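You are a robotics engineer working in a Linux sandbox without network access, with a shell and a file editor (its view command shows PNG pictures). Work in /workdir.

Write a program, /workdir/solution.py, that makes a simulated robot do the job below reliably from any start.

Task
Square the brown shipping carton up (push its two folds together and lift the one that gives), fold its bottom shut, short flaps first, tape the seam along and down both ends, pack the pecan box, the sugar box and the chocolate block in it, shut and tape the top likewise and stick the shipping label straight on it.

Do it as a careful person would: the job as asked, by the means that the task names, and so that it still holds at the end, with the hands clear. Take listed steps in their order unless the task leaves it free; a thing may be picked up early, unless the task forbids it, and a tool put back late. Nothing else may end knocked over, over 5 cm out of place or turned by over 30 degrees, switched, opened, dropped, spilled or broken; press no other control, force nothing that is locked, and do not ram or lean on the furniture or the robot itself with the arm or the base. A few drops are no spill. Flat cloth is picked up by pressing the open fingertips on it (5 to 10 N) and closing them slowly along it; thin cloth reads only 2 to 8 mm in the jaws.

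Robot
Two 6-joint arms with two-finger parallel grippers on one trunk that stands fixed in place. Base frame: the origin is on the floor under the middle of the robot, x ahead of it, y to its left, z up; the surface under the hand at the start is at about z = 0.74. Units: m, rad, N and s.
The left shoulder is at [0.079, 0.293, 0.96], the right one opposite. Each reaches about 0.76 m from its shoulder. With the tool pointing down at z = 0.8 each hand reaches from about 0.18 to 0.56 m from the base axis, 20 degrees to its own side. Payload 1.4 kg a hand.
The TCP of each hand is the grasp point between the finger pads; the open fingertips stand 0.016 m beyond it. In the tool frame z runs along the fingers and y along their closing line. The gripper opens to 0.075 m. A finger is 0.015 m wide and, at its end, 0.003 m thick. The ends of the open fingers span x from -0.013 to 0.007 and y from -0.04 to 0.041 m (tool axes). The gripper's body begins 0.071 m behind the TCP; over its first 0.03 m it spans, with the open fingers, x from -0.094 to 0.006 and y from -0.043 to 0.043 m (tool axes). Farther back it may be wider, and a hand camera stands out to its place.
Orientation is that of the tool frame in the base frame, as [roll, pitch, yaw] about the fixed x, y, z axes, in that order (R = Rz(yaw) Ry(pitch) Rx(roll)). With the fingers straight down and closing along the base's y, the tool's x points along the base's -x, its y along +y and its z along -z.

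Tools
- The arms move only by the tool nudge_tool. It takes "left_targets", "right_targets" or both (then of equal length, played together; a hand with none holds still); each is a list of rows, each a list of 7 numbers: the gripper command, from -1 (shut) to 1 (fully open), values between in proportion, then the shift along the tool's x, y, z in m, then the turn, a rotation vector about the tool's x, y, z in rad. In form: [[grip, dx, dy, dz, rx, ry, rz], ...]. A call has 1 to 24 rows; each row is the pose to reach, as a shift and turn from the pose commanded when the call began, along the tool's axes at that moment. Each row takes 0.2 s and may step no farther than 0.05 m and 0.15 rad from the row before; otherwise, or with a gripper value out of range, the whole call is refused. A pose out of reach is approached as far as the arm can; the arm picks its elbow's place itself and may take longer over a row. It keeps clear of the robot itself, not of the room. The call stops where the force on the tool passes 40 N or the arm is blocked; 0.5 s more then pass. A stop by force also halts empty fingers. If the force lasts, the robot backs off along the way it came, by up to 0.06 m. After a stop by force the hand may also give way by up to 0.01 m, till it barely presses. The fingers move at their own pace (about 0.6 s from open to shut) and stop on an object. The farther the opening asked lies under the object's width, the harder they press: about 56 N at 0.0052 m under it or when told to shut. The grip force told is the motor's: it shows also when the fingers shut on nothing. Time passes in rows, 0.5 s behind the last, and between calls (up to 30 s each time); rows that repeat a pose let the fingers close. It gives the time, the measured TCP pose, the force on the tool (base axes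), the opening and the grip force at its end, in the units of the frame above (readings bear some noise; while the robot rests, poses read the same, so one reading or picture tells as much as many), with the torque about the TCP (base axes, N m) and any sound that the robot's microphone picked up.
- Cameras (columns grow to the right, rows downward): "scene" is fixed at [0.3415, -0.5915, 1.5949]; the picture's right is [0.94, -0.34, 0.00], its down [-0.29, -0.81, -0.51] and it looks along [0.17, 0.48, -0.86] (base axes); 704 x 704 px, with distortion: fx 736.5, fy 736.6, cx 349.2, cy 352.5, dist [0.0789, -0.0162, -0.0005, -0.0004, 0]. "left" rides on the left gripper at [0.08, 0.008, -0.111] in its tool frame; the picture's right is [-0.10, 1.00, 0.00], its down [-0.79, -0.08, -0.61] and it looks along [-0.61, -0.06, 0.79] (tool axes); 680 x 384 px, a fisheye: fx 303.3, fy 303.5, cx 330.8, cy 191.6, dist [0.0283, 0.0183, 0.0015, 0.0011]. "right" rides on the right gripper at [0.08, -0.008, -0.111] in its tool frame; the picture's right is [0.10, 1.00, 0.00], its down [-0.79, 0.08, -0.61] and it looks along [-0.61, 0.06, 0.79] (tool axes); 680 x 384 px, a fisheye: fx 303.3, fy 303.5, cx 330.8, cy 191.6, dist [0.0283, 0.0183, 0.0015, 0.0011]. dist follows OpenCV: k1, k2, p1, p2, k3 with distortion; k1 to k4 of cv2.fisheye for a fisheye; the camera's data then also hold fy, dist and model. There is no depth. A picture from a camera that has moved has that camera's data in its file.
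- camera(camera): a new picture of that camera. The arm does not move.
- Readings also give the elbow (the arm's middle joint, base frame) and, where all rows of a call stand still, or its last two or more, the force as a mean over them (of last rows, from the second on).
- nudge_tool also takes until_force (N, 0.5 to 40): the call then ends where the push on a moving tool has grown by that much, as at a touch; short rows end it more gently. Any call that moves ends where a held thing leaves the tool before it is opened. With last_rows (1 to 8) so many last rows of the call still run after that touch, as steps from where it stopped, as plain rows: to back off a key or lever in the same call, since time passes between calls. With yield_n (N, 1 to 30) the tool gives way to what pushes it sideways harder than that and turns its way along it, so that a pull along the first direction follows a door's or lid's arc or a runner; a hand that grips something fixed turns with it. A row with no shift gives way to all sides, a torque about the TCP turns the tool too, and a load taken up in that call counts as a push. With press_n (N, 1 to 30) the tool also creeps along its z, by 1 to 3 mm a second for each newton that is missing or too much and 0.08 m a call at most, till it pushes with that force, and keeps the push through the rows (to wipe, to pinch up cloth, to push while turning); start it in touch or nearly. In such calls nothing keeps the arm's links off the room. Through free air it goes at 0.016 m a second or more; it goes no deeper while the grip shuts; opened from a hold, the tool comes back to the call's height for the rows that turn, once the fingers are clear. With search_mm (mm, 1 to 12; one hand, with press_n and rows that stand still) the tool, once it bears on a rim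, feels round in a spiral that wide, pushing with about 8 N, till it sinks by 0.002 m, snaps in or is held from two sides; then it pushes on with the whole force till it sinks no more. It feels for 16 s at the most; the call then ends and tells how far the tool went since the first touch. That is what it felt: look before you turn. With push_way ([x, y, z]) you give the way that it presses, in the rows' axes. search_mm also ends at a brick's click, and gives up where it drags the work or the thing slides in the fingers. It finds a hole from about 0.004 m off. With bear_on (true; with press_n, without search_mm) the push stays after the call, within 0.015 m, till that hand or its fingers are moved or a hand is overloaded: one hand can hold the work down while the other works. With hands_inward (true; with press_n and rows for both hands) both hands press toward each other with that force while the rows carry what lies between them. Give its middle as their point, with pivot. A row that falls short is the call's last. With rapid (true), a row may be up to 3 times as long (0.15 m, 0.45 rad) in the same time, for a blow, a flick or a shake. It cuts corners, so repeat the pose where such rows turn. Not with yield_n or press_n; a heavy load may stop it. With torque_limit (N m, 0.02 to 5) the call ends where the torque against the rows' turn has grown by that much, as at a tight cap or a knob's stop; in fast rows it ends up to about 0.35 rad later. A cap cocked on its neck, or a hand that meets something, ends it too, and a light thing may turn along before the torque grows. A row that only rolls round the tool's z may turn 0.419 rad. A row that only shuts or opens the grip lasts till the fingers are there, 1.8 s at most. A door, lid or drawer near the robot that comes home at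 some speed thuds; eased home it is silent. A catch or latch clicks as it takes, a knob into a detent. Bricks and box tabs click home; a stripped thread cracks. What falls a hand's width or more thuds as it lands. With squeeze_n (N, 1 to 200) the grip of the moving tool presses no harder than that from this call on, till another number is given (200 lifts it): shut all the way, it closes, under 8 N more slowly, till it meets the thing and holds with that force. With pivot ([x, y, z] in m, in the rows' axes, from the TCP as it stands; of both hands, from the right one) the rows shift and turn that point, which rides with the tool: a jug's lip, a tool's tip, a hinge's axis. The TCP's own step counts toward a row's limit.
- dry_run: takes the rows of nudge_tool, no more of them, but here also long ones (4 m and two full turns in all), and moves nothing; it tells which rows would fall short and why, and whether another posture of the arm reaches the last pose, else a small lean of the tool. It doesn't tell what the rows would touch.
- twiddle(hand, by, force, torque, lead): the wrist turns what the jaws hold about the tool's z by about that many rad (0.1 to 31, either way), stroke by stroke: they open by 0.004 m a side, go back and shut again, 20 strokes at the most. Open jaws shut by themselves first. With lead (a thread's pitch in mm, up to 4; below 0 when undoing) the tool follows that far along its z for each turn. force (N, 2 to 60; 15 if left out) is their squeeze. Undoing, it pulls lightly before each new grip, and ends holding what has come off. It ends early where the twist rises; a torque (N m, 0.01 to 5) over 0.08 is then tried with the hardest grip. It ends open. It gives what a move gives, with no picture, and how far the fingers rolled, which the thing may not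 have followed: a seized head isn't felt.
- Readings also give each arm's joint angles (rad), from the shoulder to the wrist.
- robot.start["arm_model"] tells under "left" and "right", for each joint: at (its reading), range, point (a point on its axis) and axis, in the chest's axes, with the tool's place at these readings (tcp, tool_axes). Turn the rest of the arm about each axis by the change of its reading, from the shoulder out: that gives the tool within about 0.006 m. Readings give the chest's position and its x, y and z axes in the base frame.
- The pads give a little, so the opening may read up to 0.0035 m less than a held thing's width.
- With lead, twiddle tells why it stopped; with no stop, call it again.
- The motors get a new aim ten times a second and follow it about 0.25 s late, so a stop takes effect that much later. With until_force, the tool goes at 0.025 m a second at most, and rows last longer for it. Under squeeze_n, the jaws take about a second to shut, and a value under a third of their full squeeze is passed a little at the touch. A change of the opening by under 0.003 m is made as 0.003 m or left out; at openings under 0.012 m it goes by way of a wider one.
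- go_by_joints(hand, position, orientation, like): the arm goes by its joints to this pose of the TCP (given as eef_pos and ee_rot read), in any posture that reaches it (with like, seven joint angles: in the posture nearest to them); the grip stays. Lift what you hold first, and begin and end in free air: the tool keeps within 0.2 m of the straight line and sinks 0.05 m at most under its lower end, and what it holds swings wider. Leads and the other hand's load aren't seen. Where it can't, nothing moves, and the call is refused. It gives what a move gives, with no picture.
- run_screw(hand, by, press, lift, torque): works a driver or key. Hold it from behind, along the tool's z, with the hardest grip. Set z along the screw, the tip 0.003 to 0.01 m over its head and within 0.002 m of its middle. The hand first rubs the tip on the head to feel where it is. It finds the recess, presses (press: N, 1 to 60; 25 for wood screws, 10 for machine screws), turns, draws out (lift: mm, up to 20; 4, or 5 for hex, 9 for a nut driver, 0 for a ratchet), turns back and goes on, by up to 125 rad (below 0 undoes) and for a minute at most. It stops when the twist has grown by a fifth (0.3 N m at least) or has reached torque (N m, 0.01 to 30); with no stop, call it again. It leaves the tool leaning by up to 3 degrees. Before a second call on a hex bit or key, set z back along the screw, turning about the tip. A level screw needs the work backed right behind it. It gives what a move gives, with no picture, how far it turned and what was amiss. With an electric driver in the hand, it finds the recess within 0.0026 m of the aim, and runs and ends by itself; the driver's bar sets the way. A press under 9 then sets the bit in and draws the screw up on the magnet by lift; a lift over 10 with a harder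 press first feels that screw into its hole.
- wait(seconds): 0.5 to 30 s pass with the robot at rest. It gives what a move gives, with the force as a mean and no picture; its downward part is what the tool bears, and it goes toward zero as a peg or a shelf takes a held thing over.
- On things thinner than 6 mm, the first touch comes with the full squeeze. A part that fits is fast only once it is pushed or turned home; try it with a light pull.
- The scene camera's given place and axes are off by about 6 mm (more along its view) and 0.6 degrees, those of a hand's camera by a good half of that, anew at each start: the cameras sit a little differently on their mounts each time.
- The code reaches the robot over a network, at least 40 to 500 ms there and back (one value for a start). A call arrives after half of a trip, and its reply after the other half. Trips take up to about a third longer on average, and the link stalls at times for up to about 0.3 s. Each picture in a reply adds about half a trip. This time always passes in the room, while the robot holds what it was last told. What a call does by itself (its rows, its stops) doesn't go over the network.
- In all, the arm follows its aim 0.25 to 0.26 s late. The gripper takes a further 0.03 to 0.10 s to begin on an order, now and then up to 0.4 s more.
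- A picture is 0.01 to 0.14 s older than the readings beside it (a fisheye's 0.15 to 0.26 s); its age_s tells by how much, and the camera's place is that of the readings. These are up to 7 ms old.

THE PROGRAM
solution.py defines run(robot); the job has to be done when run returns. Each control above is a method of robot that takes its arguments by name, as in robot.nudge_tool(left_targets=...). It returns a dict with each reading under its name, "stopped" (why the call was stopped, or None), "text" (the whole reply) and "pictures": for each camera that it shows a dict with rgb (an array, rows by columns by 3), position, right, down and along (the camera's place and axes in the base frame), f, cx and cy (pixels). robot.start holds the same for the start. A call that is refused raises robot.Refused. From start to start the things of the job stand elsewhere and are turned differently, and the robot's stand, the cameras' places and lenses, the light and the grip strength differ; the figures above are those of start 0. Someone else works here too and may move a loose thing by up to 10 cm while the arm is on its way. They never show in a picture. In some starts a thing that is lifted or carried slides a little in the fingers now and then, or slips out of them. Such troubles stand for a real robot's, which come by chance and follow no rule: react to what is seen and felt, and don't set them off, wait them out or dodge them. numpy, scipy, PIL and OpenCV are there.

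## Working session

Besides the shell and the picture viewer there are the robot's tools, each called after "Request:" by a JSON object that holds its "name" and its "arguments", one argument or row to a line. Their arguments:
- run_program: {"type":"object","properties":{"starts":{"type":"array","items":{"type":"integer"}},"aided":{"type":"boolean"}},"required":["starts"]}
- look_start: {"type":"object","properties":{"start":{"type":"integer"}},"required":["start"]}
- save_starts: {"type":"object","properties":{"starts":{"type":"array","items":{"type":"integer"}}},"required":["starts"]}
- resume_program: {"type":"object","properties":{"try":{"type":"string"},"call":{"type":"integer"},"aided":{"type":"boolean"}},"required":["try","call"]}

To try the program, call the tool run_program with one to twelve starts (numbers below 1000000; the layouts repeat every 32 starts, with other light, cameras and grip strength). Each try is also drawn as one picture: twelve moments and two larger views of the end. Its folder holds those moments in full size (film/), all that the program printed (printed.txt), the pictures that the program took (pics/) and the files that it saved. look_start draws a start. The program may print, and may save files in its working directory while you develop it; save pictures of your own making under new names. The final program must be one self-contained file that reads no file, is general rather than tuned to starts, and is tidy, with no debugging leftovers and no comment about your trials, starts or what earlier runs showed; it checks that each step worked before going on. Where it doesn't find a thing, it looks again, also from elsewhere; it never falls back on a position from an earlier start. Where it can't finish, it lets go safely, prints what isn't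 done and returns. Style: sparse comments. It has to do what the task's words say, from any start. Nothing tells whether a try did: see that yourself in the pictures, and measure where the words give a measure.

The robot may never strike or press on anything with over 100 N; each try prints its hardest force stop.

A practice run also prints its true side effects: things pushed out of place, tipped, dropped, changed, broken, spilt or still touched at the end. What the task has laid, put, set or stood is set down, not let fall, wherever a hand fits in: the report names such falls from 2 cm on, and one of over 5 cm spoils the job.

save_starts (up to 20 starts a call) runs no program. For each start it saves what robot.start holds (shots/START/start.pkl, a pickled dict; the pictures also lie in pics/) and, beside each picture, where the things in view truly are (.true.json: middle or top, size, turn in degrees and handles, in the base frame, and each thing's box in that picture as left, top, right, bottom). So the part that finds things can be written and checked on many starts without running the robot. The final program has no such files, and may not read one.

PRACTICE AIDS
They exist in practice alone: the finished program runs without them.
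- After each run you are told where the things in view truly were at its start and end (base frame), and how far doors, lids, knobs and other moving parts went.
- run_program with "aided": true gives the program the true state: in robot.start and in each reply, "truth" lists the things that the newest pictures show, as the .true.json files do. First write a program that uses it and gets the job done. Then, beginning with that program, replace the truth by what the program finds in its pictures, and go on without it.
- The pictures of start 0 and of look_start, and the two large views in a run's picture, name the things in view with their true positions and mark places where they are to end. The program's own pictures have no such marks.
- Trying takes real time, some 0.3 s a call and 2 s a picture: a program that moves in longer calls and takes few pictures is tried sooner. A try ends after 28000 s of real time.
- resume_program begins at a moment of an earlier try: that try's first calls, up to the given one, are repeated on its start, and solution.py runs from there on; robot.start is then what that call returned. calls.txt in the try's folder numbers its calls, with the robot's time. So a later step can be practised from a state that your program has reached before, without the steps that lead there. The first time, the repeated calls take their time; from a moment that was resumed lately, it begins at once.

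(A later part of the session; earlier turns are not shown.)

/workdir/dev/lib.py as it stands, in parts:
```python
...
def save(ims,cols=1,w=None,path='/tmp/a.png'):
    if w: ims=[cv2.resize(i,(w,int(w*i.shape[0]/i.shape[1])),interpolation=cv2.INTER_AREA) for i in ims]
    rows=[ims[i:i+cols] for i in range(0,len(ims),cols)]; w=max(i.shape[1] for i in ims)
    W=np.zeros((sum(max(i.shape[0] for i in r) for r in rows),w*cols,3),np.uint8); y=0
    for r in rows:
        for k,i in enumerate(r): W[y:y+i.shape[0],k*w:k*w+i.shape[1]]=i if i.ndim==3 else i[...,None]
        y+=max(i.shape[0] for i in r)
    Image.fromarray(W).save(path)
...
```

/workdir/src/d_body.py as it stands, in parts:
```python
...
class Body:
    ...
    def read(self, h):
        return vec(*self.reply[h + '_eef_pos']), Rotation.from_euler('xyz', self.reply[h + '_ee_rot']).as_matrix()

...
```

Request:
{"name": "resume_program", "arguments": {
  "try": "074_start27",
  "call": 489,
  "aided": true
}}

```text
start 27: the program ran to its end; ended at 884 s after 39 calls; force stops 0; side effects: none; picture: runs/081_start27/film.png
truly, at the start (base frame, m): brown shipping carton middle [0.425, 0.1, 0.742], turned -90.0 degrees; pecan box middle [0.436, 0.316, 0.762], turned 87.0 degrees; brown shipping carton inside top [0.375, 0.1, 0.823], turned -90.0 degrees; sugar box middle [0.275, -0.273, 0.762], turned 75.0 degrees; chocolate block middle [0.29, 0.36, 0.753], turned -92.0 degrees; shipping label middle [0.518, 0.31, 0.815], turned -90.0 degrees; brown shipping carton back bottom flap middle [0.329, -0.06, 0.751], turned to 0.0 degrees (shut 90.0, open 0.0); brown shipping carton right bottom flap middle [0.333, -0.09, 0.745], turned to -0.0 degrees (shut 90.0, open 0.0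); brown shipping carton left bottom flap middle [0.333, 0.13, 0.748], turned to 0.0 degrees (shut 90.0, open 0.0); brown shipping carton back wall middle [0.425, -0.06, 0.751], turned to 178.0 degrees (shut 90.0, open 0.0); brown shipping carton front bottom flap middle [0.329, 0.1, 0.742], turned to 0.0 degrees (shut 90.0, open 0.0); brown shipping carton left wall middle [0.425, 0.13, 0.748], turned to 2.0 degrees (shut 90.0, open 0.0); label feeder middle [0.544, 0.31, 0.777], turned -90.0 degrees; brown shipping carton right wall middle [0.425, -0.09, 0.745], turned to 2.0 degrees (shut 90.0, open 0.0); brown shipping carton left top flap middle [0.517, 0.13, 0.748], turned to 0.0 degrees (shut 90.0, open 0.0); brown shipping carton back top flap middle [0.521, -0.06, 0.751], turned to 0.0 degrees (shut 90.0, open 0.0)
truly, at the end (base frame, m): brown shipping carton middle [0.413, -0.063, 0.797], turned 155.0 degrees; shipping label middle [0.518, 0.31, 0.815], turned -90.0 degrees; brown shipping carton right top flap middle [0.384, 0.039, 0.85], turned to 88.8 degrees (shut 90.0, open 0.0); red tape gun middle [0.603, -0.37, 0.769], turned 89.0 degrees; brown shipping carton back top flap middle [0.473, 0.054, 0.877], turned to 53.3 degrees (shut 90.0, open 0.0); brown shipping carton right wall middle [0.348, 0.057, 0.797], turned to 92.2 degrees (shut 90.0, open 0.0); brown shipping carton back wall middle [0.487, 0.084, 0.797], turned to 87.8 degrees (shut 90.0, open 0.0); brown shipping carton front top flap middle [0.426, -0.033, 0.877], turned to 53.1 degrees (shut 90.0, open 0.0); label feeder middle [0.544, 0.31, 0.777], turned -90.0 degrees; brown shipping carton left top flap middle [0.515, -0.018, 0.848], turned to 91.0 degrees (shut 90.0, open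 0.0); brown shipping carton left wall middle [0.551, -0.036, 0.797], turned to 92.2 degrees (shut 90.0, open 0.0)
truly, parts that move: brown shipping carton back bottom flap turns from 90 (shut) to 0 (open) degrees: 0 at the start, 0 to 0 on the way, 0 at the end; brown shipping carton right bottom flap turns from 90 (shut) to 0 (open) degrees: -0 at the start, -0 to -0 on the way, -0 at the end; brown shipping carton left bottom flap turns from 90 (shut) to 0 (open) degrees: 0 at the start, 0 to 0 on the way, 0 at the end; brown shipping carton back wall turns from 90 (shut) to 0 (open) degrees: 178 at the start, 87.8 to 178 on the way, 87.8 at the end; brown shipping carton front bottom flap turns from 90 (shut) to 0 (open) degrees: 0 at the start, 0 to 90 on the way, 90 at the end; brown shipping carton left wall turns from 90 (shut) to 0 (open) degrees: 2 at the start, 2 to 92.2 on the way, 92.2 at the end; brown shipping carton right wall turns from 90 (shut) to 0 (open) degrees: 2 at the start, 2 to 92.2 on the way, 92.2 at the end; brown shipping carton left top flap turns from 90 (shut) to 0 (open) degrees: 0 at the start, 0 to 91 on the way, 91 at the end
                                                                                                                                                                                                                                                                                                                                                                                                                                                                                                                                                                                                                                                                                                                                                                                                                                                                                                                                                                                                                                                                                                                                                                                                                                                             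                                                                                                                                 
RESYNC left
RESYNC right
saw k (448 0 64) sk-1 [90 90 56 54] 0.88 2.2 | c(450 11 797) y65 th92 bt53 fb90 ft53 lt91 rt89
saw tape gu (518 -364 67) e(-37 -9 30) 0.06 1.9
gun rest [ 0.541 -0.373 36.077] [ 0.511 -0.35  75.   ] 0.015
saw tape gu (535 -375 36) e(-20 -20 -1) 0.57 0.8
gripped tape gun 0.0218 c(450 11 797) y65 th92 bt53 fb90 ft53 lt91 rt89 
gripped tape gun 0.0218 c(450 11 797) y65 th92 bt53 ft53 lt91 rt89 
saw tape gu (527 -360 71) e(-76 10 -18) 0.02 2.0
gun rest [ 0.588 -0.388 86.431] [ 0.511 -0.35  75.   ] 0.015
:
       ~~~~~~~~~~~~~^^^^^^
  File "solution.py", line 1415, in grip_gun
    return self.close_in('right', 'tape gun', partial(over_table, grip), 0.056, 0.022, 200)
           ~~~~~~~~~~~~~^^^^^^^^^^^^^^^^^^^^^^^^^^^^^^^^^^^^^^^^^^^^^^^^^^^^^^^^^^^^^^^^^^^
  File "solution.py", line 1401, in close_in
    self.travel(h, back(grasp(place), 0.06), opening)
    ~~~~~~~~~~~^^^^^^^^^^^^^^^^^^^^^^^^^^^^^^^^^^^^^^
  File "solution.py", line 795, in travel
    raise Trouble(f'the {h} hand has no free way to {pose[0].round(2)}')
<run_path>.Trouble: the right hand has no free way to [ 0.56 -0.46  0.82]

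calls 528 time 884 real 99
```

```bash
cd /workdir; grep -v '^ *$' runs/081_start27/printed.txt | cut -c1-150 | head -16; tail -14 runs/081_start27/calls.txt | tr '\n' ';'; ls runs/081_start27/film; grep -l -i 'left the tool' runs/*/printed.txt; cat runs/081_start27/calls.txt | head -3; python3 - <<'E'
exec(open('/workdir/dev/lib.py').read())
F=sorted(glob.glob('runs/081_start27/film/*'))
save([np.array(Image.open(f).convert('RGB'))[:,120:520] for f in F[4:12]],4,340)
E
```

```text
#496 saw k (448 0 64) sk-1 [90 90 56 54] 0.88 2.2 | c(450 11 797) y65 th92 bt53 fb90 ft53 lt91 rt89
CK 10held call 496 time 840 real 12
#499 saw tape gu (518 -364 67) e(-37 -9 30) 0.06 1.9
#499 saw tape gu (541 -373 36) e(-14 -18 -1) 0.73 1.8
#499 gun rest [ 0.541 -0.373 36.077] [ 0.511 -0.35  75.   ] 0.015
#501 saw tape gu (535 -375 36) e(-20 -20 -1) 0.57 0.8
#506 gripped tape gun 0.0218 c(450 11 797) y65 th92 bt53 fb90 ft53 lt91 rt89 
#506     l(331 200 985) F[ 0  0 -1] r(497 -423 754) F[ 0  0 -1]
#514 saw tape gu (513 -348 74) e(-14 -17 -2) 0.79 1.9
#516 saw tape gu (513 -347 74) e(-14 -16 -2) 0.82 0.6
#521 gripped tape gun 0.0218 c(450 11 797) y65 th92 bt53 ft53 lt91 rt89 
#521     l(331 200 985) F[ 0  0 -1] r(517 -397 754) F[ 0  0 -1]
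#527 saw tape gu (527 -360 71) e(-76 10 -18) 0.02 2.0
#527 saw tape gu (588 -388 86) e(-15 -18 -3) 0.79 1.8
#527 gun rest [ 0.588 -0.388 86.431] [ 0.511 -0.35  75.   ] 0.015
RESYNC left
515 866.4 s nudge_tool;516 866.5 s camera;517 867.5 s nudge_tool;518 868.4 s nudge_tool;519 869.9 s nudge_tool;520 871.0 s nudge_tool;521 871.1 s camera;522 873.3 s nudge_tool;523 875.4 s nudge_tool;524 876.6 s nudge_tool;525 881.2 s nudge_tool;526 881.3 s camera;527 881.6 s camera;528 883.5 s nudge_tool;00_834s.png
01_834s.png
02_840s.png
03_840s.png
04_844s.png
05_844s.png
06_861s.png
07_861s.png
08_881s.png
09_881s.png
10_884s.png
11_884s.png
runs/036_start27/printed.txt
runs/059_start27/printed.txt
runs/061_start27/printed.txt
1 2.8 s nudge_tool
2 5.7 s nudge_tool
3 5.9 s camera
```

View /tmp/a.png

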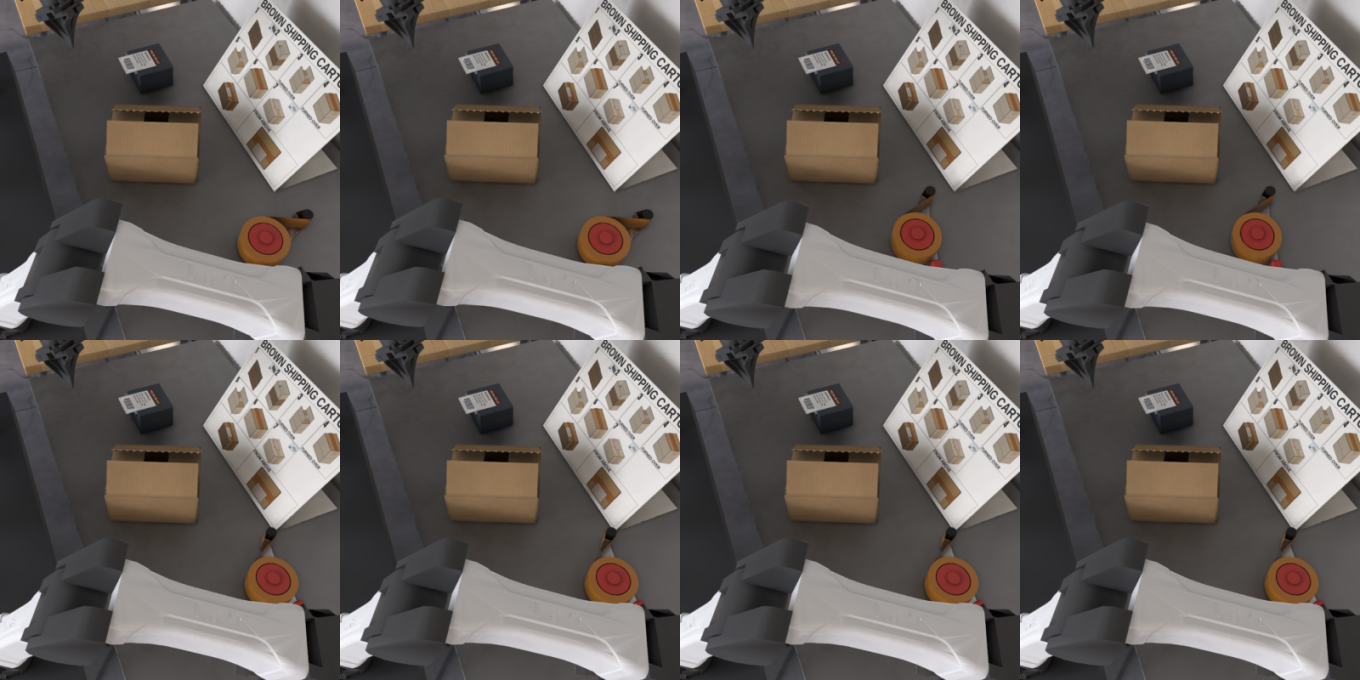

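```bash
cd /workdir; ls; wc -l src/* dev/*; cat src/a_kin.py
```

```text
dev
pics
runs
shots
solution.py
src
start0
   217 src/a_kin.py
   274 src/b_see.py
   136 src/c_things.py
   191 src/d_body.py
   138 src/e_look.py
   352 src/f_fold.py
   239 src/g_tape.py
   111 src/h_pack.py
    28 src/i_label.py
    47 src/x_job.py
    70 dev/aid.py
     1 dev/all.sh
    14 dev/b1.py
    33 dev/b2.py
    16 dev/b3.py
   160 dev/box.py
    14 dev/build.py
    51 dev/cam.py
    27 dev/e1.py
    50 dev/e10.py
    42 dev/e11.py
    36 dev/e12.py
    19 dev/e13.py
    47 dev/e14.py
    50 dev/e15.py
    57 dev/e16.py
    13 dev/e17.py
    22 dev/e18.py
    14 dev/e19.py
    19 dev/e2.py
    22 dev/e20.py
    17 dev/e21.py
    20 dev/e22.py
    23 dev/e23.py
    17 dev/e24.py
    54 dev/e25.py
    31 dev/e26.py
    84 dev/e27.py
    13 dev/e28.py
    35 dev/e3.py
    15 dev/e4.py
    38 dev/e5.py
    37 dev/e6.py
    59 dev/e7.py
     3 dev/e8.py
    26 dev/e9.py
    36 dev/fake.py
     9 dev/gz.py
   123 dev/hooks.py
    80 dev/kin.py
   256 dev/layouts.pkl
    51 dev/lib.py
    16 dev/lib0.py
     8 dev/mk.py
    22 dev/mont.py
   105 dev/mot.py
    28 dev/off.py
    10 dev/pic.py
    19 dev/pk.py
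   102 dev/plan.py
    79 dev/sim.py
    33 dev/tp.py
  3959 total
"""Squares a flat carton, tapes its bottom, packs it, tapes its top and labels it."""
import itertools
from contextlib import suppress
from functools import partial
from typing import NamedTuple

import cv2
import numpy as np
from scipy.spatial.distance import cdist
from scipy.spatial.transform import Rotation

X, Y, Z = np.eye(3)
SIDE = {'left': 1, 'right': -1}
OTHER = {'left': 'right', 'right': 'left'}
TABLE = 0.74
rad, deg, norm = np.radians, np.degrees, np.linalg.norm


class Trouble(Exception):
    """A step that did not work out."""


# ---------------------------------------------------------------- geometry

def vec(*a):
    return np.array(a, float)


def unit(v):
    return np.asarray(v, float) / norm(v)


def sin(degrees):
    return np.sin(rad(degrees))


def cos(degrees):
    return np.cos(rad(degrees))


def wrap(degrees, period=360):
    return (degrees + period / 2) % period - period / 2


def rotv(v):
    return cv2.Rodrigues(np.asarray(v, float))[0]


def logr(R):
    return Rotation.from_matrix(R).as_rotvec()


def Rx(degrees):
    return rotv(X * rad(degrees))


def Ry(degrees):
    return rotv(Y * rad(degrees))


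def Rz(degrees):
    return rotv(Z * rad(degrees))


def cross(a, b):
    return vec(a[1] * b[2] - a[2] * b[1], a[2] * b[0] - a[0] * b[2], a[0] * b[1] - a[1] * b[0])


def frame(z, x):
    z = unit(z)
    x = unit(x - z * (x @ z))
    return np.column_stack([x, cross(z, x), z])


def heading(v):
    return deg(np.arctan2(v[1], v[0]))


def box(centre, size, R=np.eye(3)):
    return np.asarray(centre, float), R, np.asarray(size, float) / 2


def placed(boxes, p, R):
    return [(p + R @ c, R @ A, half) for c, A, half in boxes]


def distance(boxes, P):
    """How far each point lies outside the nearest box."""
    c, R, half = (np.array(column) for column in zip(*boxes))
    d = np.abs((P - c[:, None]) @ R) - half[:, None]
    return (norm(np.maximum(d, 0), axis=-1) + np.minimum(d.max(-1), 0)).min(0)


def lattice(boxes, step):
    """Points that fill the boxes."""
    out = []
    for c, R, half in boxes:
        ticks = [np.linspace(-h, h, int(2 * h / step) + 2) if h > 0.003 else [0] for h in half]
        out.append(c + np.array(list(itertools.product(*ticks))) @ R.T)
    return np.vstack(out)


def balls(a, b, n, r, r2=None):
    return np.column_stack([np.linspace(a, b, n), np.linspace(r, r2 or r, n)])


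def apart(A, B):
    """The gap between two sets of balls."""
    return (cdist(A[:, :3], B[:, :3]) - A[:, 3:] - B[:, 3]).min()


# ---------------------------------------------------------------- the arms

DOWN = frame(-Z, -X)
TIP = vec(0, 0, 0.016)
LOW = vec(-2.583, -1.536, 0.035, -1.536, 0.035, -2.059)
HIGH = vec(3.019, 2.059, 3.054, 1.536, 3.107, 2.059)
STIFFNESS = vec(80, 80, 80, 10, 10, 10)
TRUNK = [box([0, 0, 0.8], [0.1, 0.1, 1.6]), box([0.055, 0, 0.872], [0.21, 0.9, 0.044]),
         *(box([0.06, y, 0.95], [0.11, 0.11, 0.12]) for y in (-0.3, 0.3))]


def ik(h, p, R):
    """Joint angles for a tool pose, and the least distance to a joint limit (below 0: out of reach)."""
    s, z = SIDE[h], R[:, 2]
    w = p - 0.1663 * z - 0.044 * R[:, 0] - vec(0.06, 0.3 * s, 0.96)
    az = np.arctan2(w[1], w[0])
    e, n = vec(np.cos(az), np.sin(az), 0), vec(-np.sin(az), np.cos(az), 0)
    pitch = np.arctan2(z @ e, z[2]) % (2 * np.pi)
    a, b = w @ e - 0.02 - 0.074 * np.sin(pitch), w[2] - 0.074 * np.cos(pitch)
    l1, l2 = 0.264, np.hypot(0.06, 0.245)
    c = (a * a + b * b - l1 * l1 - l2 * l2) / (2 * l1 * l2)
    bend = np.arccos(np.clip(c, -1, 1))
    q2 = np.arctan2(a, b) - np.arctan2(l2 * np.sin(bend), l1 + l2 * np.cos(bend))
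    q3 = bend + np.arctan2(0.06, 0.245)
    x0 = np.cos(pitch) * e - np.sin(pitch) * Z
    q6 = -s * np.arctan2(R[:, 0] @ cross(z, x0), R[:, 0] @ x0)
    q = vec(-s * az, q2, q3, pitch - q2 - q3, np.arccos(np.clip(-s * (z @ n), -1, 1)), q6)
    return q, min((q - LOW).min(), (HIGH - q).min(), (bend if c < 1 else 3 * (1 - c)) - 0.15)


def links(h, q):
    """Shoulder, elbow, fourth joint and wrist."""
    e = vec(np.cos(q[0]), -SIDE[h] * np.sin(q[0]), 0)
    upper, fore, across, last = (np.sin(t) * e + np.cos(t) * Z
                                 for t in (q[1], q[1] + q[2], q[1] + q[2] + np.pi / 2, q[1] + q[2] + q[3]))
    shoulder = vec(0.06, 0.3 * SIDE[h], 0.96) + 0.02 * e
    elbow = shoulder + 0.264 * upper
    fourth = elbow + 0.245 * fore - 0.06 * across
    return shoulder, elbow, fourth, fourth + 0.074 * last


def fk(h, q):
    s = SIDE[h]
    R = rotv(Z * -s * q[0]) @ rotv(Y * q[1:4].sum()) @ rotv(X * s * (np.pi / 2 - q[4])) @ rotv(Z * -s * q[5])
    return links(h, q)[3] + 0.1663 * R[:, 2] + 0.044 * R[:, 0], R


def axes(h, q):
    """A point on each joint's axis, and its direction."""
    s = SIDE[h]
    shoulder, elbow, fourth, wrist = links(h, q)
    A = rotv(Z * -s * q[0])
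    B = A @ rotv(Y * q[1:4].sum())
    z = B @ rotv(X * s * (np.pi / 2 - q[4])) @ Z
    return (np.array([vec(0.06, 0.3 * s, 0.96), shoulder, elbow, fourth, wrist, wrist]),
            np.array([-s * Z, A @ Y, A @ Y, A @ Y, -s * B @ X, -s * z]))


def torques(h, q, point, force):
    P, A = axes(h, q)
    return (A * np.cross(point - P, force)).sum(1)


def own_weight(h, q):
    """Roughly the torques that the arm's weight puts on its joints."""
    P, A = axes(h, q)
    p, R = fk(h, q)
    middles = np.array([(P[1] + P[2]) / 2, (P[2] + P[3]) / 2, (P[3] + P[4]) / 2, p + R @ vec(-0.04, 0, -0.11)])
    borne = vec(14, 10, 4.5, 8) * (np.arange(6)[:, None] < [2, 3, 4, 6])
    levers = borne @ middles - borne.sum(1)[:, None] * P
    return A[:, 1] * levers[:, 0] - A[:, 0] * levers[:, 1]


def loaded(h, p, R, *loads):
    """The pose to command so that the soft arm rests at (p, R) while it exerts these (point, force) loads."""
    q = ik(h, p, R)[0]
    return fk(h, q + sum(torques(h, q, point, force) for point, force in loads) / STIFFNESS)


def touch(h, point, R, force=np.zeros(3), at=TIP):
    """The command that brings the tool's point `at` to `point`, pushing with `force`."""
    return loaded(h, point - R @ at, R, (point, force))


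def back(pose, by):
    return pose[0] - by * pose[1][:, 2], pose[1]


def hand_balls(width):
    """The gripper with its camera as balls (x, y, z, radius) in the tool frame."""
    parts = [balls([-0.044, 0, -0.11], [-0.044, 0, -0.15], 3, 0.03), balls([0, 0, -0.118], [0.08, 0, -0.115], 6, 0.01, 0.019)]
    for s, (x0, x1) in itertools.product((-1, 1), ((0.002, -0.005), (-0.004, -0.044), (-0.008, -0.083))):
        parts.append(balls([x0, s * (width / 2 + 0.002), 0.012], [x1, s * (width / 2 + 0.012), -0.052], 7, 0.005, 0.013))
    parts += [balls([-0.081, y, -0.086], [-0.007, y, -0.086], 5, 0.017) for y in (-0.029, 0, 0.029)]
    return np.vstack(parts)


def arm_balls(h, q, hand):
    p, R = fk(h, q)
    shoulder, elbow, fourth, wrist = links(h, q)
    motor = unit(cross(rotv(Z * -SIDE[h] * q[0]) @ Y, wrist - fourth))
    return np.vstack([np.column_stack([p + hand[:, :3] @ R.T, hand[:, 3]]),
                      balls(shoulder, elbow, 5, 0.05), balls(elbow, fourth, 8, 0.05, 0.04), balls(fourth, wrist, 2, 0.04),
                      balls(wrist - 0.03 * motor, wrist - 0.065 * motor, 2, 0.037)])
```

```bash
cd /workdir; cat src/b_see.py src/c_things.py
```

```text
# ---------------------------------------------------------------- cameras

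JOINT_DOUBT = rad(vec(1, 1, 1, 2.5, 2.5, 2.5))
SAG_DOUBT = rad(vec(0.01, 0.06, 0.08, 1, 0.7, 0.5))
MOUNT_DOUBT = vec(0.003, 0.003, 0.003, 0.007, 0.007, 0.007)
SCENE_DOUBT = vec(0.008, 0.008, 0.01, 0.012, 0.012, 0.012)
SHOT_DOUBT = vec(0.001, 0.001, 0.001, 0.004, 0.004, 0.004)
TABLE_POINTS = lattice([box([0.48, 0, TABLE], [0.32, 1, 0])], 0.018)


class Rig:
    """What the readings are off by: each arm's joint zeros, sag and camera mount, and the scene camera's place."""
    PART = {'left': slice(0, 18), 'right': slice(18, 36), 'scene': slice(36, 42)}
    DOUBT = np.r_[np.tile(np.r_[JOINT_DOUBT, SAG_DOUBT, MOUNT_DOUBT], 2), SCENE_DOUBT]

    def __init__(self):
        self.error = np.zeros(len(self.DOUBT))
        self.grey = {name: vec(100, 100, 100) for name in self.PART}

    def offsets(self, h, q):
        error = self.error[self.PART[h]]
        return error[:6] + error[6:12] * own_weight(h, q)

    def joints(self, h, read):
        """The true joint angles at a pose as the robot reads it."""
        q = ik(h, *read)[0]
        return q + self.offsets(h, q)

    def reading(self, h, pose):
        """What the robot reads at a true pose."""
        q = ik(h, *pose)[0]
        return fk(h, q - self.offsets(h, q - self.offsets(h, q)))


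class View:
    """One picture, with the robot's posture when it was taken."""

    def __init__(self, name, picture, read, hands, rig):
        self.name, self.read, self.hands, self.rig = name, read, hands, rig
        u, _, v = np.linalg.svd(np.column_stack([picture['right'], picture['down'], picture['along']]))
        self.told = vec(*picture['position']), u @ v
        self.f, self.c = vec(picture['f'], picture.get('fy', picture['f'])), vec(picture['cx'], picture['cy'])
        self.k, self.fisheye = vec(*picture.get('dist', [0] * 5)), picture.get('model') == 'fisheye'
        self.rgb = cv2.GaussianBlur(np.asarray(picture['rgb'])[..., :3].astype(np.float32), (0, 0), 0.8)
        self.size = vec(self.rgb.shape[1], self.rgb.shape[0])
        self.maps = {}
        self.place()
        self.grey = rig.grey[name] = self.table_grey()

    def place(self, slip=np.zeros(6)):
        """Sets the camera's pose, and how it shifts and turns with each of the rig's errors."""
        error, (p, R), self.chain = self.rig.error[Rig.PART[self.name]], self.told, np.eye(6)
        self.q = {h: self.rig.joints(h, self.read[h]) for h in SIDE}
        if self.name in SIDE:
            (p0, R0), (p1, R1) = self.read[self.name], fk(self.name, self.q[self.name])
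            p, R = p1 + R1 @ R0.T @ (p - p0), R1 @ R0.T @ R
            P, A = axes(self.name, self.q[self.name])
            turns = np.vstack([np.cross(A, p - P).T, A.T])
            self.chain = np.hstack([turns, turns * own_weight(self.name, self.q[self.name]), np.kron(np.eye(2), R1)])
        twist = self.chain[:, -6:] @ error[-6:] + slip
        self.p, self.R = p + twist[:3], rotv(twist[3:]) @ R

    def project(self, P):
        q, k = (P - self.p) @ self.R, self.k
        if self.fisheye:
            r = np.maximum(np.hypot(q[..., 0], q[..., 1]), 1e-9)
            t = np.minimum(np.arctan2(r, q[..., 2]), 1.5)
            return q[..., :2] * (t * np.polyval([*k[3::-1], 1], t * t) / r)[..., None] * self.f + self.c
        x, y = np.moveaxis(np.clip(q[..., :2] / np.maximum(q[..., 2:], 1e-3), -1.2, 1.2), -1, 0)
        r2 = x * x + y * y
        g = 1 + r2 * (k[0] + r2 * (k[1] + r2 * k[4]))
        return np.stack([x * g + 2 * k[2] * x * y + k[3] * (r2 + 2 * x * x),
                         y * g + k[2] * (r2 + 2 * y * y) + 2 * k[3] * x * y], -1) * self.f + self.c

    def inside(self, uv, rim=3):
        within = ((uv > rim) & (uv < self.size - 1 - rim)).all(-1)
        return within & (norm(uv - self.c, axis=-1) < 1.1 * self.f[0] - rim)

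    def robot(self):
        B = np.vstack([arm_balls(h, self.q[h], self.hands[h]) for h in SIDE])
        return B[norm(B[:, :3] - self.p, axis=1) > B[:, 3] + 0.04]

    def hidden(self, P, boxes=(), margin=0.006):
        """Which points the robot or one of the boxes hides."""
        B = self.robot()
        to, far = B[:, :3] - self.p, norm(P - self.p, axis=-1)
        along = np.clip((P - self.p) / far[:, None] @ to.T, 0, far[:, None])
        miss = (to * to).sum(1) - 2 * along * ((P - self.p) / far[:, None] @ to.T) + along * along
        grown = [(c, R, half + margin) for c, R, half in [*boxes, *TRUNK]]
        return (miss < (B[:, 3] + margin) ** 2).any(1) | (struck(self.p, P, grown) < 1)

    def table_grey(self):
        """The colour that the bare table has in this picture, else the one that it had before."""
        uv = self.project(TABLE_POINTS)
        u, v = uv[self.inside(uv) & ~self.hidden(TABLE_POINTS)].astype(int).T
        rgb, grey = self.rgb[v, u] + 1, self.rig.grey[self.name]
        for within in (0.16, 0.08, 0.05):
            plain = rgb[norm(rgb / rgb.mean(1, keepdims=True) - grey / grey.mean(), axis=1) < within]
            if len(plain) < 80:
                break
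            grey = np.median(plain / plain.mean(1, keepdims=True), 0) * np.median(plain.mean(1))
        return grey

    def map(self, colour):
        """How much each pixel is of this colour, from 0 to 1."""
        if colour not in self.maps:
            rgb = self.rgb / self.grey.astype(np.float32) + 0.03
            total = rgb.sum(-1)
            r, g, b = np.moveaxis(rgb / total[..., None], -1, 0)
            self.maps[colour] = COLOURS[colour](r - b, r - g, total / 3).astype(np.float32)
        return self.maps[colour]

    def sample(self, colour, uv):
        flat = uv.reshape(-1, 2).astype(np.float32)
        pad = np.vstack([flat, np.zeros((-len(flat) % 1024, 2), np.float32)]).reshape(-1, 1024, 2)
        return cv2.remap(self.map(colour), pad, None, cv2.INTER_LINEAR).ravel()[:len(flat)].reshape(uv.shape[:-1])


def ramp(x, low, high):
    return np.clip((x - low) / (high - low), 0, 1)


COLOURS = {
    'warm': lambda warm, red, light: ramp(warm, 0.01, 0.15),
    'card': lambda warm, red, light: ramp(warm, 0.05, 0.14) * ramp(warm - 1.5 * red, -0.01, 0.03),
    'orange': lambda warm, red, light: ramp(warm, 0.23, 0.3) * ramp(warm - red, 0.06, 0.12),
    'red': lambda warm, red, light: ramp(red - 0.55 * warm, 0.01, 0.07),
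    'blue': lambda warm, red, light: ramp(-warm, 0.05, 0.14) * ramp(light, 0.3, 0.6),
    'blue or white': lambda warm, red, light: np.maximum(ramp(-warm, 0.02, 0.14), ramp(light, 1.2, 1.7)),
    'white': lambda warm, red, light: ramp(light, 1.1, 1.7),
    'slate': lambda warm, red, light: ramp(-warm, 0.005, 0.045) * ramp(-light, -1.1, -0.85),
}


def struck(eye, P, boxes):
    """Where the rays from the eye through the points first meet a box, as a share of the way to the point."""
    first = np.full(len(P), np.inf)
    for c, R, half in boxes:
        o, d = (eye - c) @ R, (P - eye) @ R + 1e-12
        a, b = (-half - o) / d, (half - o) / d
        enter, leave = np.minimum(a, b).max(1), np.maximum(a, b).min(1)
        first = np.where((enter < leave) & (enter > 0), np.minimum(first, enter), first)
    return first


# ---------------------------------------------------------------- fitting shapes to pictures

def edge_marks(boxes, step):
    """Places along the boxes' edges: (box, point in its half sizes, axis of the edge)."""
    marks = []
    for i, (_, _, half) in enumerate(boxes):
        for axis, signs in itertools.product(range(3), itertools.product((-1, 1), repeat=2)):
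            n = int(round(2 * half[axis] / step))
            marks += [(i, np.insert(vec(*signs), axis, (2 * j + 1) / n - 1), axis) for j in range(n)]
    return [np.array(column) for column in zip(*marks)]


def marked(boxes, marks):
    c, R, half = (np.array(column)[marks[0]] for column in zip(*boxes))
    return c + np.einsum('nij,nj->ni', R, half * marks[1]), R[np.arange(len(R)), :, marks[2]]


def outline(view, boxes, marks, cover):
    """The marks that lie on the visible outline, with their pixels and outward normals."""
    P, along = marked(boxes, marks)
    keep = np.flatnonzero(view.inside(view.project(P), 6))
    P, side = P[keep], np.cross(along[keep], P[keep] - view.p) / view.f[0]
    hit = np.array([np.isfinite(struck(view.p, P + t * side, boxes)) for t in (-4, -1.5, -0.3, 0.3, 1.5, 4)])
    sign = (hit[1] & ~hit[3:].any(0)) * 1 - (hit[4] & ~hit[:3].any(0))
    good = (sign != 0) & (norm(side, axis=1) * view.f[0] > 0.2 * norm(P - view.p, axis=1))
    good[good] = ~view.hidden(P[good], cover)
    keep, P, side = keep[good], P[good], side[good] * sign[good, None]
    uv = view.project(P)
    normal = (view.project(P + 1e-4 * along[keep]) - uv) @ [[0, 1], [-1, 0]]
    normal *= np.sign((normal * (view.project(P + side) - uv)).sum(1, keepdims=True)) / norm(normal, axis=1, keepdims=True)
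    return keep, uv, normal


def find_edges(view, colour, uv, normal, reach):
    """How far out along each normal the colour ends; NaN where it doesn't."""
    t = np.arange(-reach - 4, reach + 5)
    line = uv[:, None] + t[:, None] * normal[:, None]
    profile = np.where(view.inside(line, 1), view.sample(colour, line), np.nan)
    drop = np.lib.stride_tricks.sliding_window_view(profile, 7, axis=1) @ vec(0.2, 0.4, 0.4, 0, -0.4, -0.4, -0.2)
    drop, t, rows = np.nan_to_num(drop), t[3:-3], np.arange(len(uv))
    i = 1 + np.argmax((drop * (1 - 0.5 * (t / (reach + 1)) ** 2))[:, 1:-1], axis=1)
    a, b, c = drop[rows, i - 1], drop[rows, i], drop[rows, i + 1]
    return np.where(b > 0.25, t[i] + np.clip((a - c) / (2 * np.minimum(a - 2 * b + c, -1e-6)), -1, 1), np.nan)


def fit(views, shape, guess, doubt, cover=(), reach=(14, 8, 4, 3), step=0.012, rig=None):
    """Moves shape(values), a dict of boxes by colour, onto its outline in the views; with rig, corrects that too.

    Returns the values, the share of the outline that was found where it should be, and the length looked at.
    """
    n, values, slips = len(guess), np.array(guess, float), np.zeros((len(views), 6))
    marks = {colour: edge_marks(boxes, step) for colour, boxes in shape(values).items()}
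    prior = 1 / np.r_[doubt, Rig.DOUBT if rig else [], np.tile(SHOT_DOUBT, len(views))] ** 2
    for far in reach:
        parts, rows, misses = shape(values), [], []
        tried = [shape(values + 1e-3 * d) for d in np.diag(doubt)]
        for colour, boxes in parts.items():
            P = marked(boxes, marks[colour])[0]
            dP = np.stack([(marked(t[colour], marks[colour])[0] - P) / (1e-3 * d) for t, d in zip(tried, doubt)], -1)
            for i, view in enumerate(views):
                keep, uv, normal = outline(view, boxes, marks[colour], cover)
                if not len(keep):
                    continue
                G = np.column_stack([((view.project(P[keep] + 1e-5 * e) - uv) * normal).sum(1) / 1e-5 for e in np.eye(3)])
                twist = -np.hstack([G, np.cross(P[keep] - view.p, G)])
                J = np.zeros((len(keep), len(prior)))
                J[:, :n] = np.einsum('ni,nij->nj', G, dP[keep])
                J[:, len(prior) - 6 * (len(views) - i):][:, :6] = twist
                if rig:
                    J[:, n:][:, Rig.PART[view.name]] = twist @ view.chain
                rows.append(J)
                misses.append(find_edges(view, colour, uv, normal, far))
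        if not rows:
            return values, 0.0, 0.0
        J, miss = np.vstack(rows), np.concatenate(misses)
        found = np.isfinite(miss)
        J, miss, move = J[found], miss[found], np.zeros(len(prior))
        now = np.r_[values - guess, rig.error if rig else [], slips.ravel()]
        for scale in np.geomspace(far, max(1, far / 5), 4):
            w = 1 / (4 + far) / (1 + ((miss - J @ move) / scale) ** 2) ** 2
            move = np.linalg.solve(J.T * w @ J + np.diag(prior), J.T * w @ miss - prior * now)
        values = values + move[:n]
        slips += move[-slips.size:].reshape(slips.shape)
        if rig:
            rig.error += move[n:-slips.size]
        for view, slip in zip(views, slips):
            view.place(slip)
    fit.slips = slips  # DEV
    for view in views:
        view.place()
    return values, (np.abs(miss - J @ move) < 2).sum() / len(found), step * len(found)


def search(views, parts, centre, spread, tries=1500):
    """The (x, y, yaw) about centre at which the parts, a dict of boxes by colour, best lie on their colours."""
    rng = np.random.default_rng(0)
    clouds = {}
    for colour, boxes in parts.items():
        P = lattice([(c, R, half * 0.92) for c, R, half in boxes], max(half.max() for _, _, half in boxes) / 5)
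        clouds[colour] = P[rng.permutation(len(P))[:160]]
    clear = []
    for view in views:
        mask = np.ones(view.rgb.shape[:2], np.uint8)
        B = view.robot()
        B = B[(B[:, :3] - view.p) @ view.R[:, 2] > 0.02]
        for (u, v), r in zip(view.project(B[:, :3]), view.f[0] * (B[:, 3] + 0.004) / norm(B[:, :3] - view.p, axis=1)):
            cv2.circle(mask, (int(u), int(v)), int(r), 0, -1)
        clear.append(mask)

    def score(poses):
        c, s, total = cos(poses[:, 2:]), sin(poses[:, 2:]), 0
        for colour, P in clouds.items():
            W = np.stack([poses[:, :1] + c * P[:, 0] - s * P[:, 1], poses[:, 1:2] + s * P[:, 0] + c * P[:, 1], 0 * c + P[:, 2]], -1)
            for view, mask in zip(views, clear):
                uv = view.project(W)
                u, v = np.moveaxis(np.clip(uv, 0, view.size - 1).astype(int), -1, 0)
                total = total + (view.inside(uv) * mask[v, u] * (view.map(colour)[v, u] - 0.35)).mean(1)
        return total / len(clouds)

    poses = vec(*centre) + rng.uniform(-1, 1, (tries, 3)) * spread
    shake = np.minimum(spread, vec(0.02, 0.02, 25))
    for _ in range(7):
        scores = score(poses)
        best = poses[np.argsort(-scores)[:20]]
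        poses = np.vstack([best, np.repeat(best, 12, 0) + rng.normal(size=(240, 3)) * shake])
        poses, shake = np.clip(poses, np.subtract(centre, spread), np.add(centre, spread)), shake * 0.65
    return best[0]


# ---------------------------------------------------------------- the things

LENGTH, WIDTH, HEIGHT, FLAP, CARD = 0.22, 0.16, 0.111, 0.08, 0.0035
GOODS = {'pecan box': vec(0.115, 0.055, 0.045), 'sugar box': vec(0.1, 0.052, 0.044), 'chocolate block': vec(0.085, 0.05, 0.026)}
LABEL = vec(0.114, 0.076, 0.001)
FEEDER_TOP = TABLE + 0.075
GUN_HEIGHT = TABLE + 0.029
ROLL, ROLLER, GUN_MIDDLE, GUN_WEIGHT = vec(0.0305, 0.009, 0), vec(0.1415, -0.051, 0), vec(0.029, 0.003, 0), 4.4


class Kind(NamedTuple):
    """What a thing looks like: boxes by colour to search for and to fit the outline of, and boxes to keep off."""
    patches: dict
    edges: dict
    solid: list


def disc(centre, radius, height, n=6):
    return [box(centre, [1.98 * radius, 1.98 * radius * np.tan(np.pi / 2 / n), height], Rz(180 * i / n)) for i in range(n)]


def flat_carton():
    """y runs from the right fold to the left one."""
    plates = [box([0, y, TABLE + z], [HEIGHT + 2 * FLAP - 2 * CARD * (wide == WIDTH), wide, CARD], Rx(rise))
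              for y, z, wide, rise in ((0.08, 0.002, LENGTH, 0), (0.11, 0.008, WIDTH, -2), (-0.11, 0.005, WIDTH, -2), (-0.08, 0.011, LENGTH, 0))]
    return Kind({'card': plates}, {'warm': plates}, [box([0, 0, TABLE + 0.006], [HEIGHT + 2 * FLAP, LENGTH + WIDTH, 0.012])])


def packet(size, patches, edge):
    whole = [box([0, 0, TABLE + size[2] / 2], size)]
    return Kind(dict.fromkeys(patches, whole), {edge: whole}, whole)


def gun(z=0.0):
    """Lying on its side, x runs from the handle to the roller."""
    handle, hub = [box([-0.091, -0.017, z], [0.125, 0.022, 0.03])], disc(ROLL + (z + 0.0245) * Z, 0.037, 0.002)
    return Kind({'red': handle + hub[::2]}, {'red': handle + hub, 'warm': handle + disc(ROLL + z * Z, 0.054, 0.048)},
                [*handle, box(ROLL + z * Z, [0.108, 0.108, 0.058]), box([0.11, -0.035, z], [0.087, 0.056, 0.056])])


def feeder():
    """The label lies about the origin, and its free end stands out toward -x."""
    body, white = box([0.026, 0, TABLE + 0.037], [0.118, 0.12, 0.074]), box([-0.009, 0, FEEDER_TOP], LABEL - 0.018 * X)
    return Kind({'white': [white], 'slate': [box([0.03, y, TABLE + 0.04], [0.1, 0.012, 0.06]) for y in (-0.052, 0.052)]},
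                {'white': [white]}, [body, box([0, 0, FEEDER_TOP], LABEL)])


def leaflet():
    """It leans back from the middle of its foot."""
    def spots(places, size):
        return placed([box([0, y, z], size) for y, z in places], TABLE * Z, Ry(30))
    drawings = [*itertools.product((0.15, 0.05, -0.05), (0.227, 0.137)), (-0.15, 0.23), (0.1, 0.05), (-0.1, 0.06)]
    blanks = [(-0.15, 0.14), (0, 0.05), (0.18, 0.05), (-0.18, 0.05)]
    sheet = spots([(0, 0.15)], [0.002, 0.42, 0.3])
    return Kind({'warm': spots(drawings, [0.002, 0.05, 0.05]), 'white': spots(blanks, [0.002, 0.05, 0.07])}, {'white': sheet}, sheet)


KINDS = {'flat carton': flat_carton(), 'tape gun': gun(GUN_HEIGHT), 'label': feeder(), 'leaflet': leaflet(),
         'pecan box': packet(GOODS['pecan box'], ['orange'], 'warm'),
         'sugar box': packet(GOODS['sugar box'], ['blue', 'blue or white'], 'blue or white'),
         'chocolate block': packet(GOODS['chocolate block'], ['red'], 'warm')}


def stood(boxes, place):
    return placed(boxes, vec(place[0], place[1], 0), Rz(place[2]))


def on_table(parts):
    """The shape of rigid parts that stand at (x, y, yaw)."""
    return lambda place: {colour: stood(boxes, place) for colour, boxes in parts.items()}


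FLAPS = 'left', 'right', 'near', 'far'
OPEN, TUCKED, AJAR, SHUT = (0, 0, 0, 0), (90, 90, 0, 0), (90, 90, 55, 55), (90, 90, 90, 90)


class Carton(NamedTuple):
    """The squared carton with its flaps' angles. Its axes: v across the seam, u along it, and toward the upper end."""
    c: np.ndarray
    R: np.ndarray
    upper: tuple
    lower: tuple
    skew: float = 0.0

    @property
    def v(self):
        return self.R[:, 0]

    @property
    def u(self):
        return self.R[:, 1]

    @property
    def place(self):
        yaw = heading(self.v) if abs(self.v[2]) < 0.7 else heading(self.u) - 90
        return vec(*self.c[:2], yaw)

    def at(self, v, u, z):
        """A point, from the middle of the upper end."""
        return self.c + self.R @ vec(v, u, HEIGHT / 2 + z)

    def flap(self, name, angle, end=1):
        """The middle of a flap's hinge, the way from there to its free edge, and its outer normal."""
        s, askew, up = 1 if name in ('left', 'far') else -1, self.R @ Rz(self.skew), end * self.R[:, 2]
        if name in SIDE:
            hinge, out = s * (LENGTH + CARD) / 2 * self.u + (HEIGHT / 2 - CARD) * up, s * askew[:, 1]
        else:
            hinge, out = s * (WIDTH + CARD) / 2 * askew[:, 0] + HEIGHT / 2 * up, s * self.v
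        return self.c + hinge, cos(angle) * up - sin(angle) * out, cos(angle) * out + sin(angle) * up

    def plates(self):
        boxes = []
        for name, upper, lower in zip(FLAPS, self.upper, self.lower):
            wide = WIDTH if name in SIDE else LENGTH
            hinge, d, n = self.flap(name, 0)
            boxes.append(box(hinge - d * ((hinge - self.c) @ d), [HEIGHT, wide + CARD, CARD], frame(n, d)))
            for end, angle in ((1, upper), (-1, lower)):
                hinge, d, n = self.flap(name, angle, end)
                boxes.append(box(hinge + d * FLAP / 2, [FLAP, wide, CARD], frame(n, d)))
        return boxes

    def put(self, place, tilt=None, clear=0.0):
        """The same carton at (x, y, yaw), its lowest edge this far over the table."""
        tilt = Rz(-self.place[2]) @ self.R if tilt is None else tilt
        k = self._replace(c=vec(place[0], place[1], 0), R=Rz(place[2]) @ tilt)
        lowest = min(c[2] - np.abs(R[2]) @ half for c, R, half in k.plates())
        return k._replace(c=k.c + (TABLE + clear - lowest) * Z)


def carton(place, tilt, upper, lower):
    return Carton(vec(0, 0, 0), np.eye(3), upper, lower).put(place, tilt)


STANDING, LYING, ON_END = np.eye(3), Ry(-90), Rx(-90)
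```

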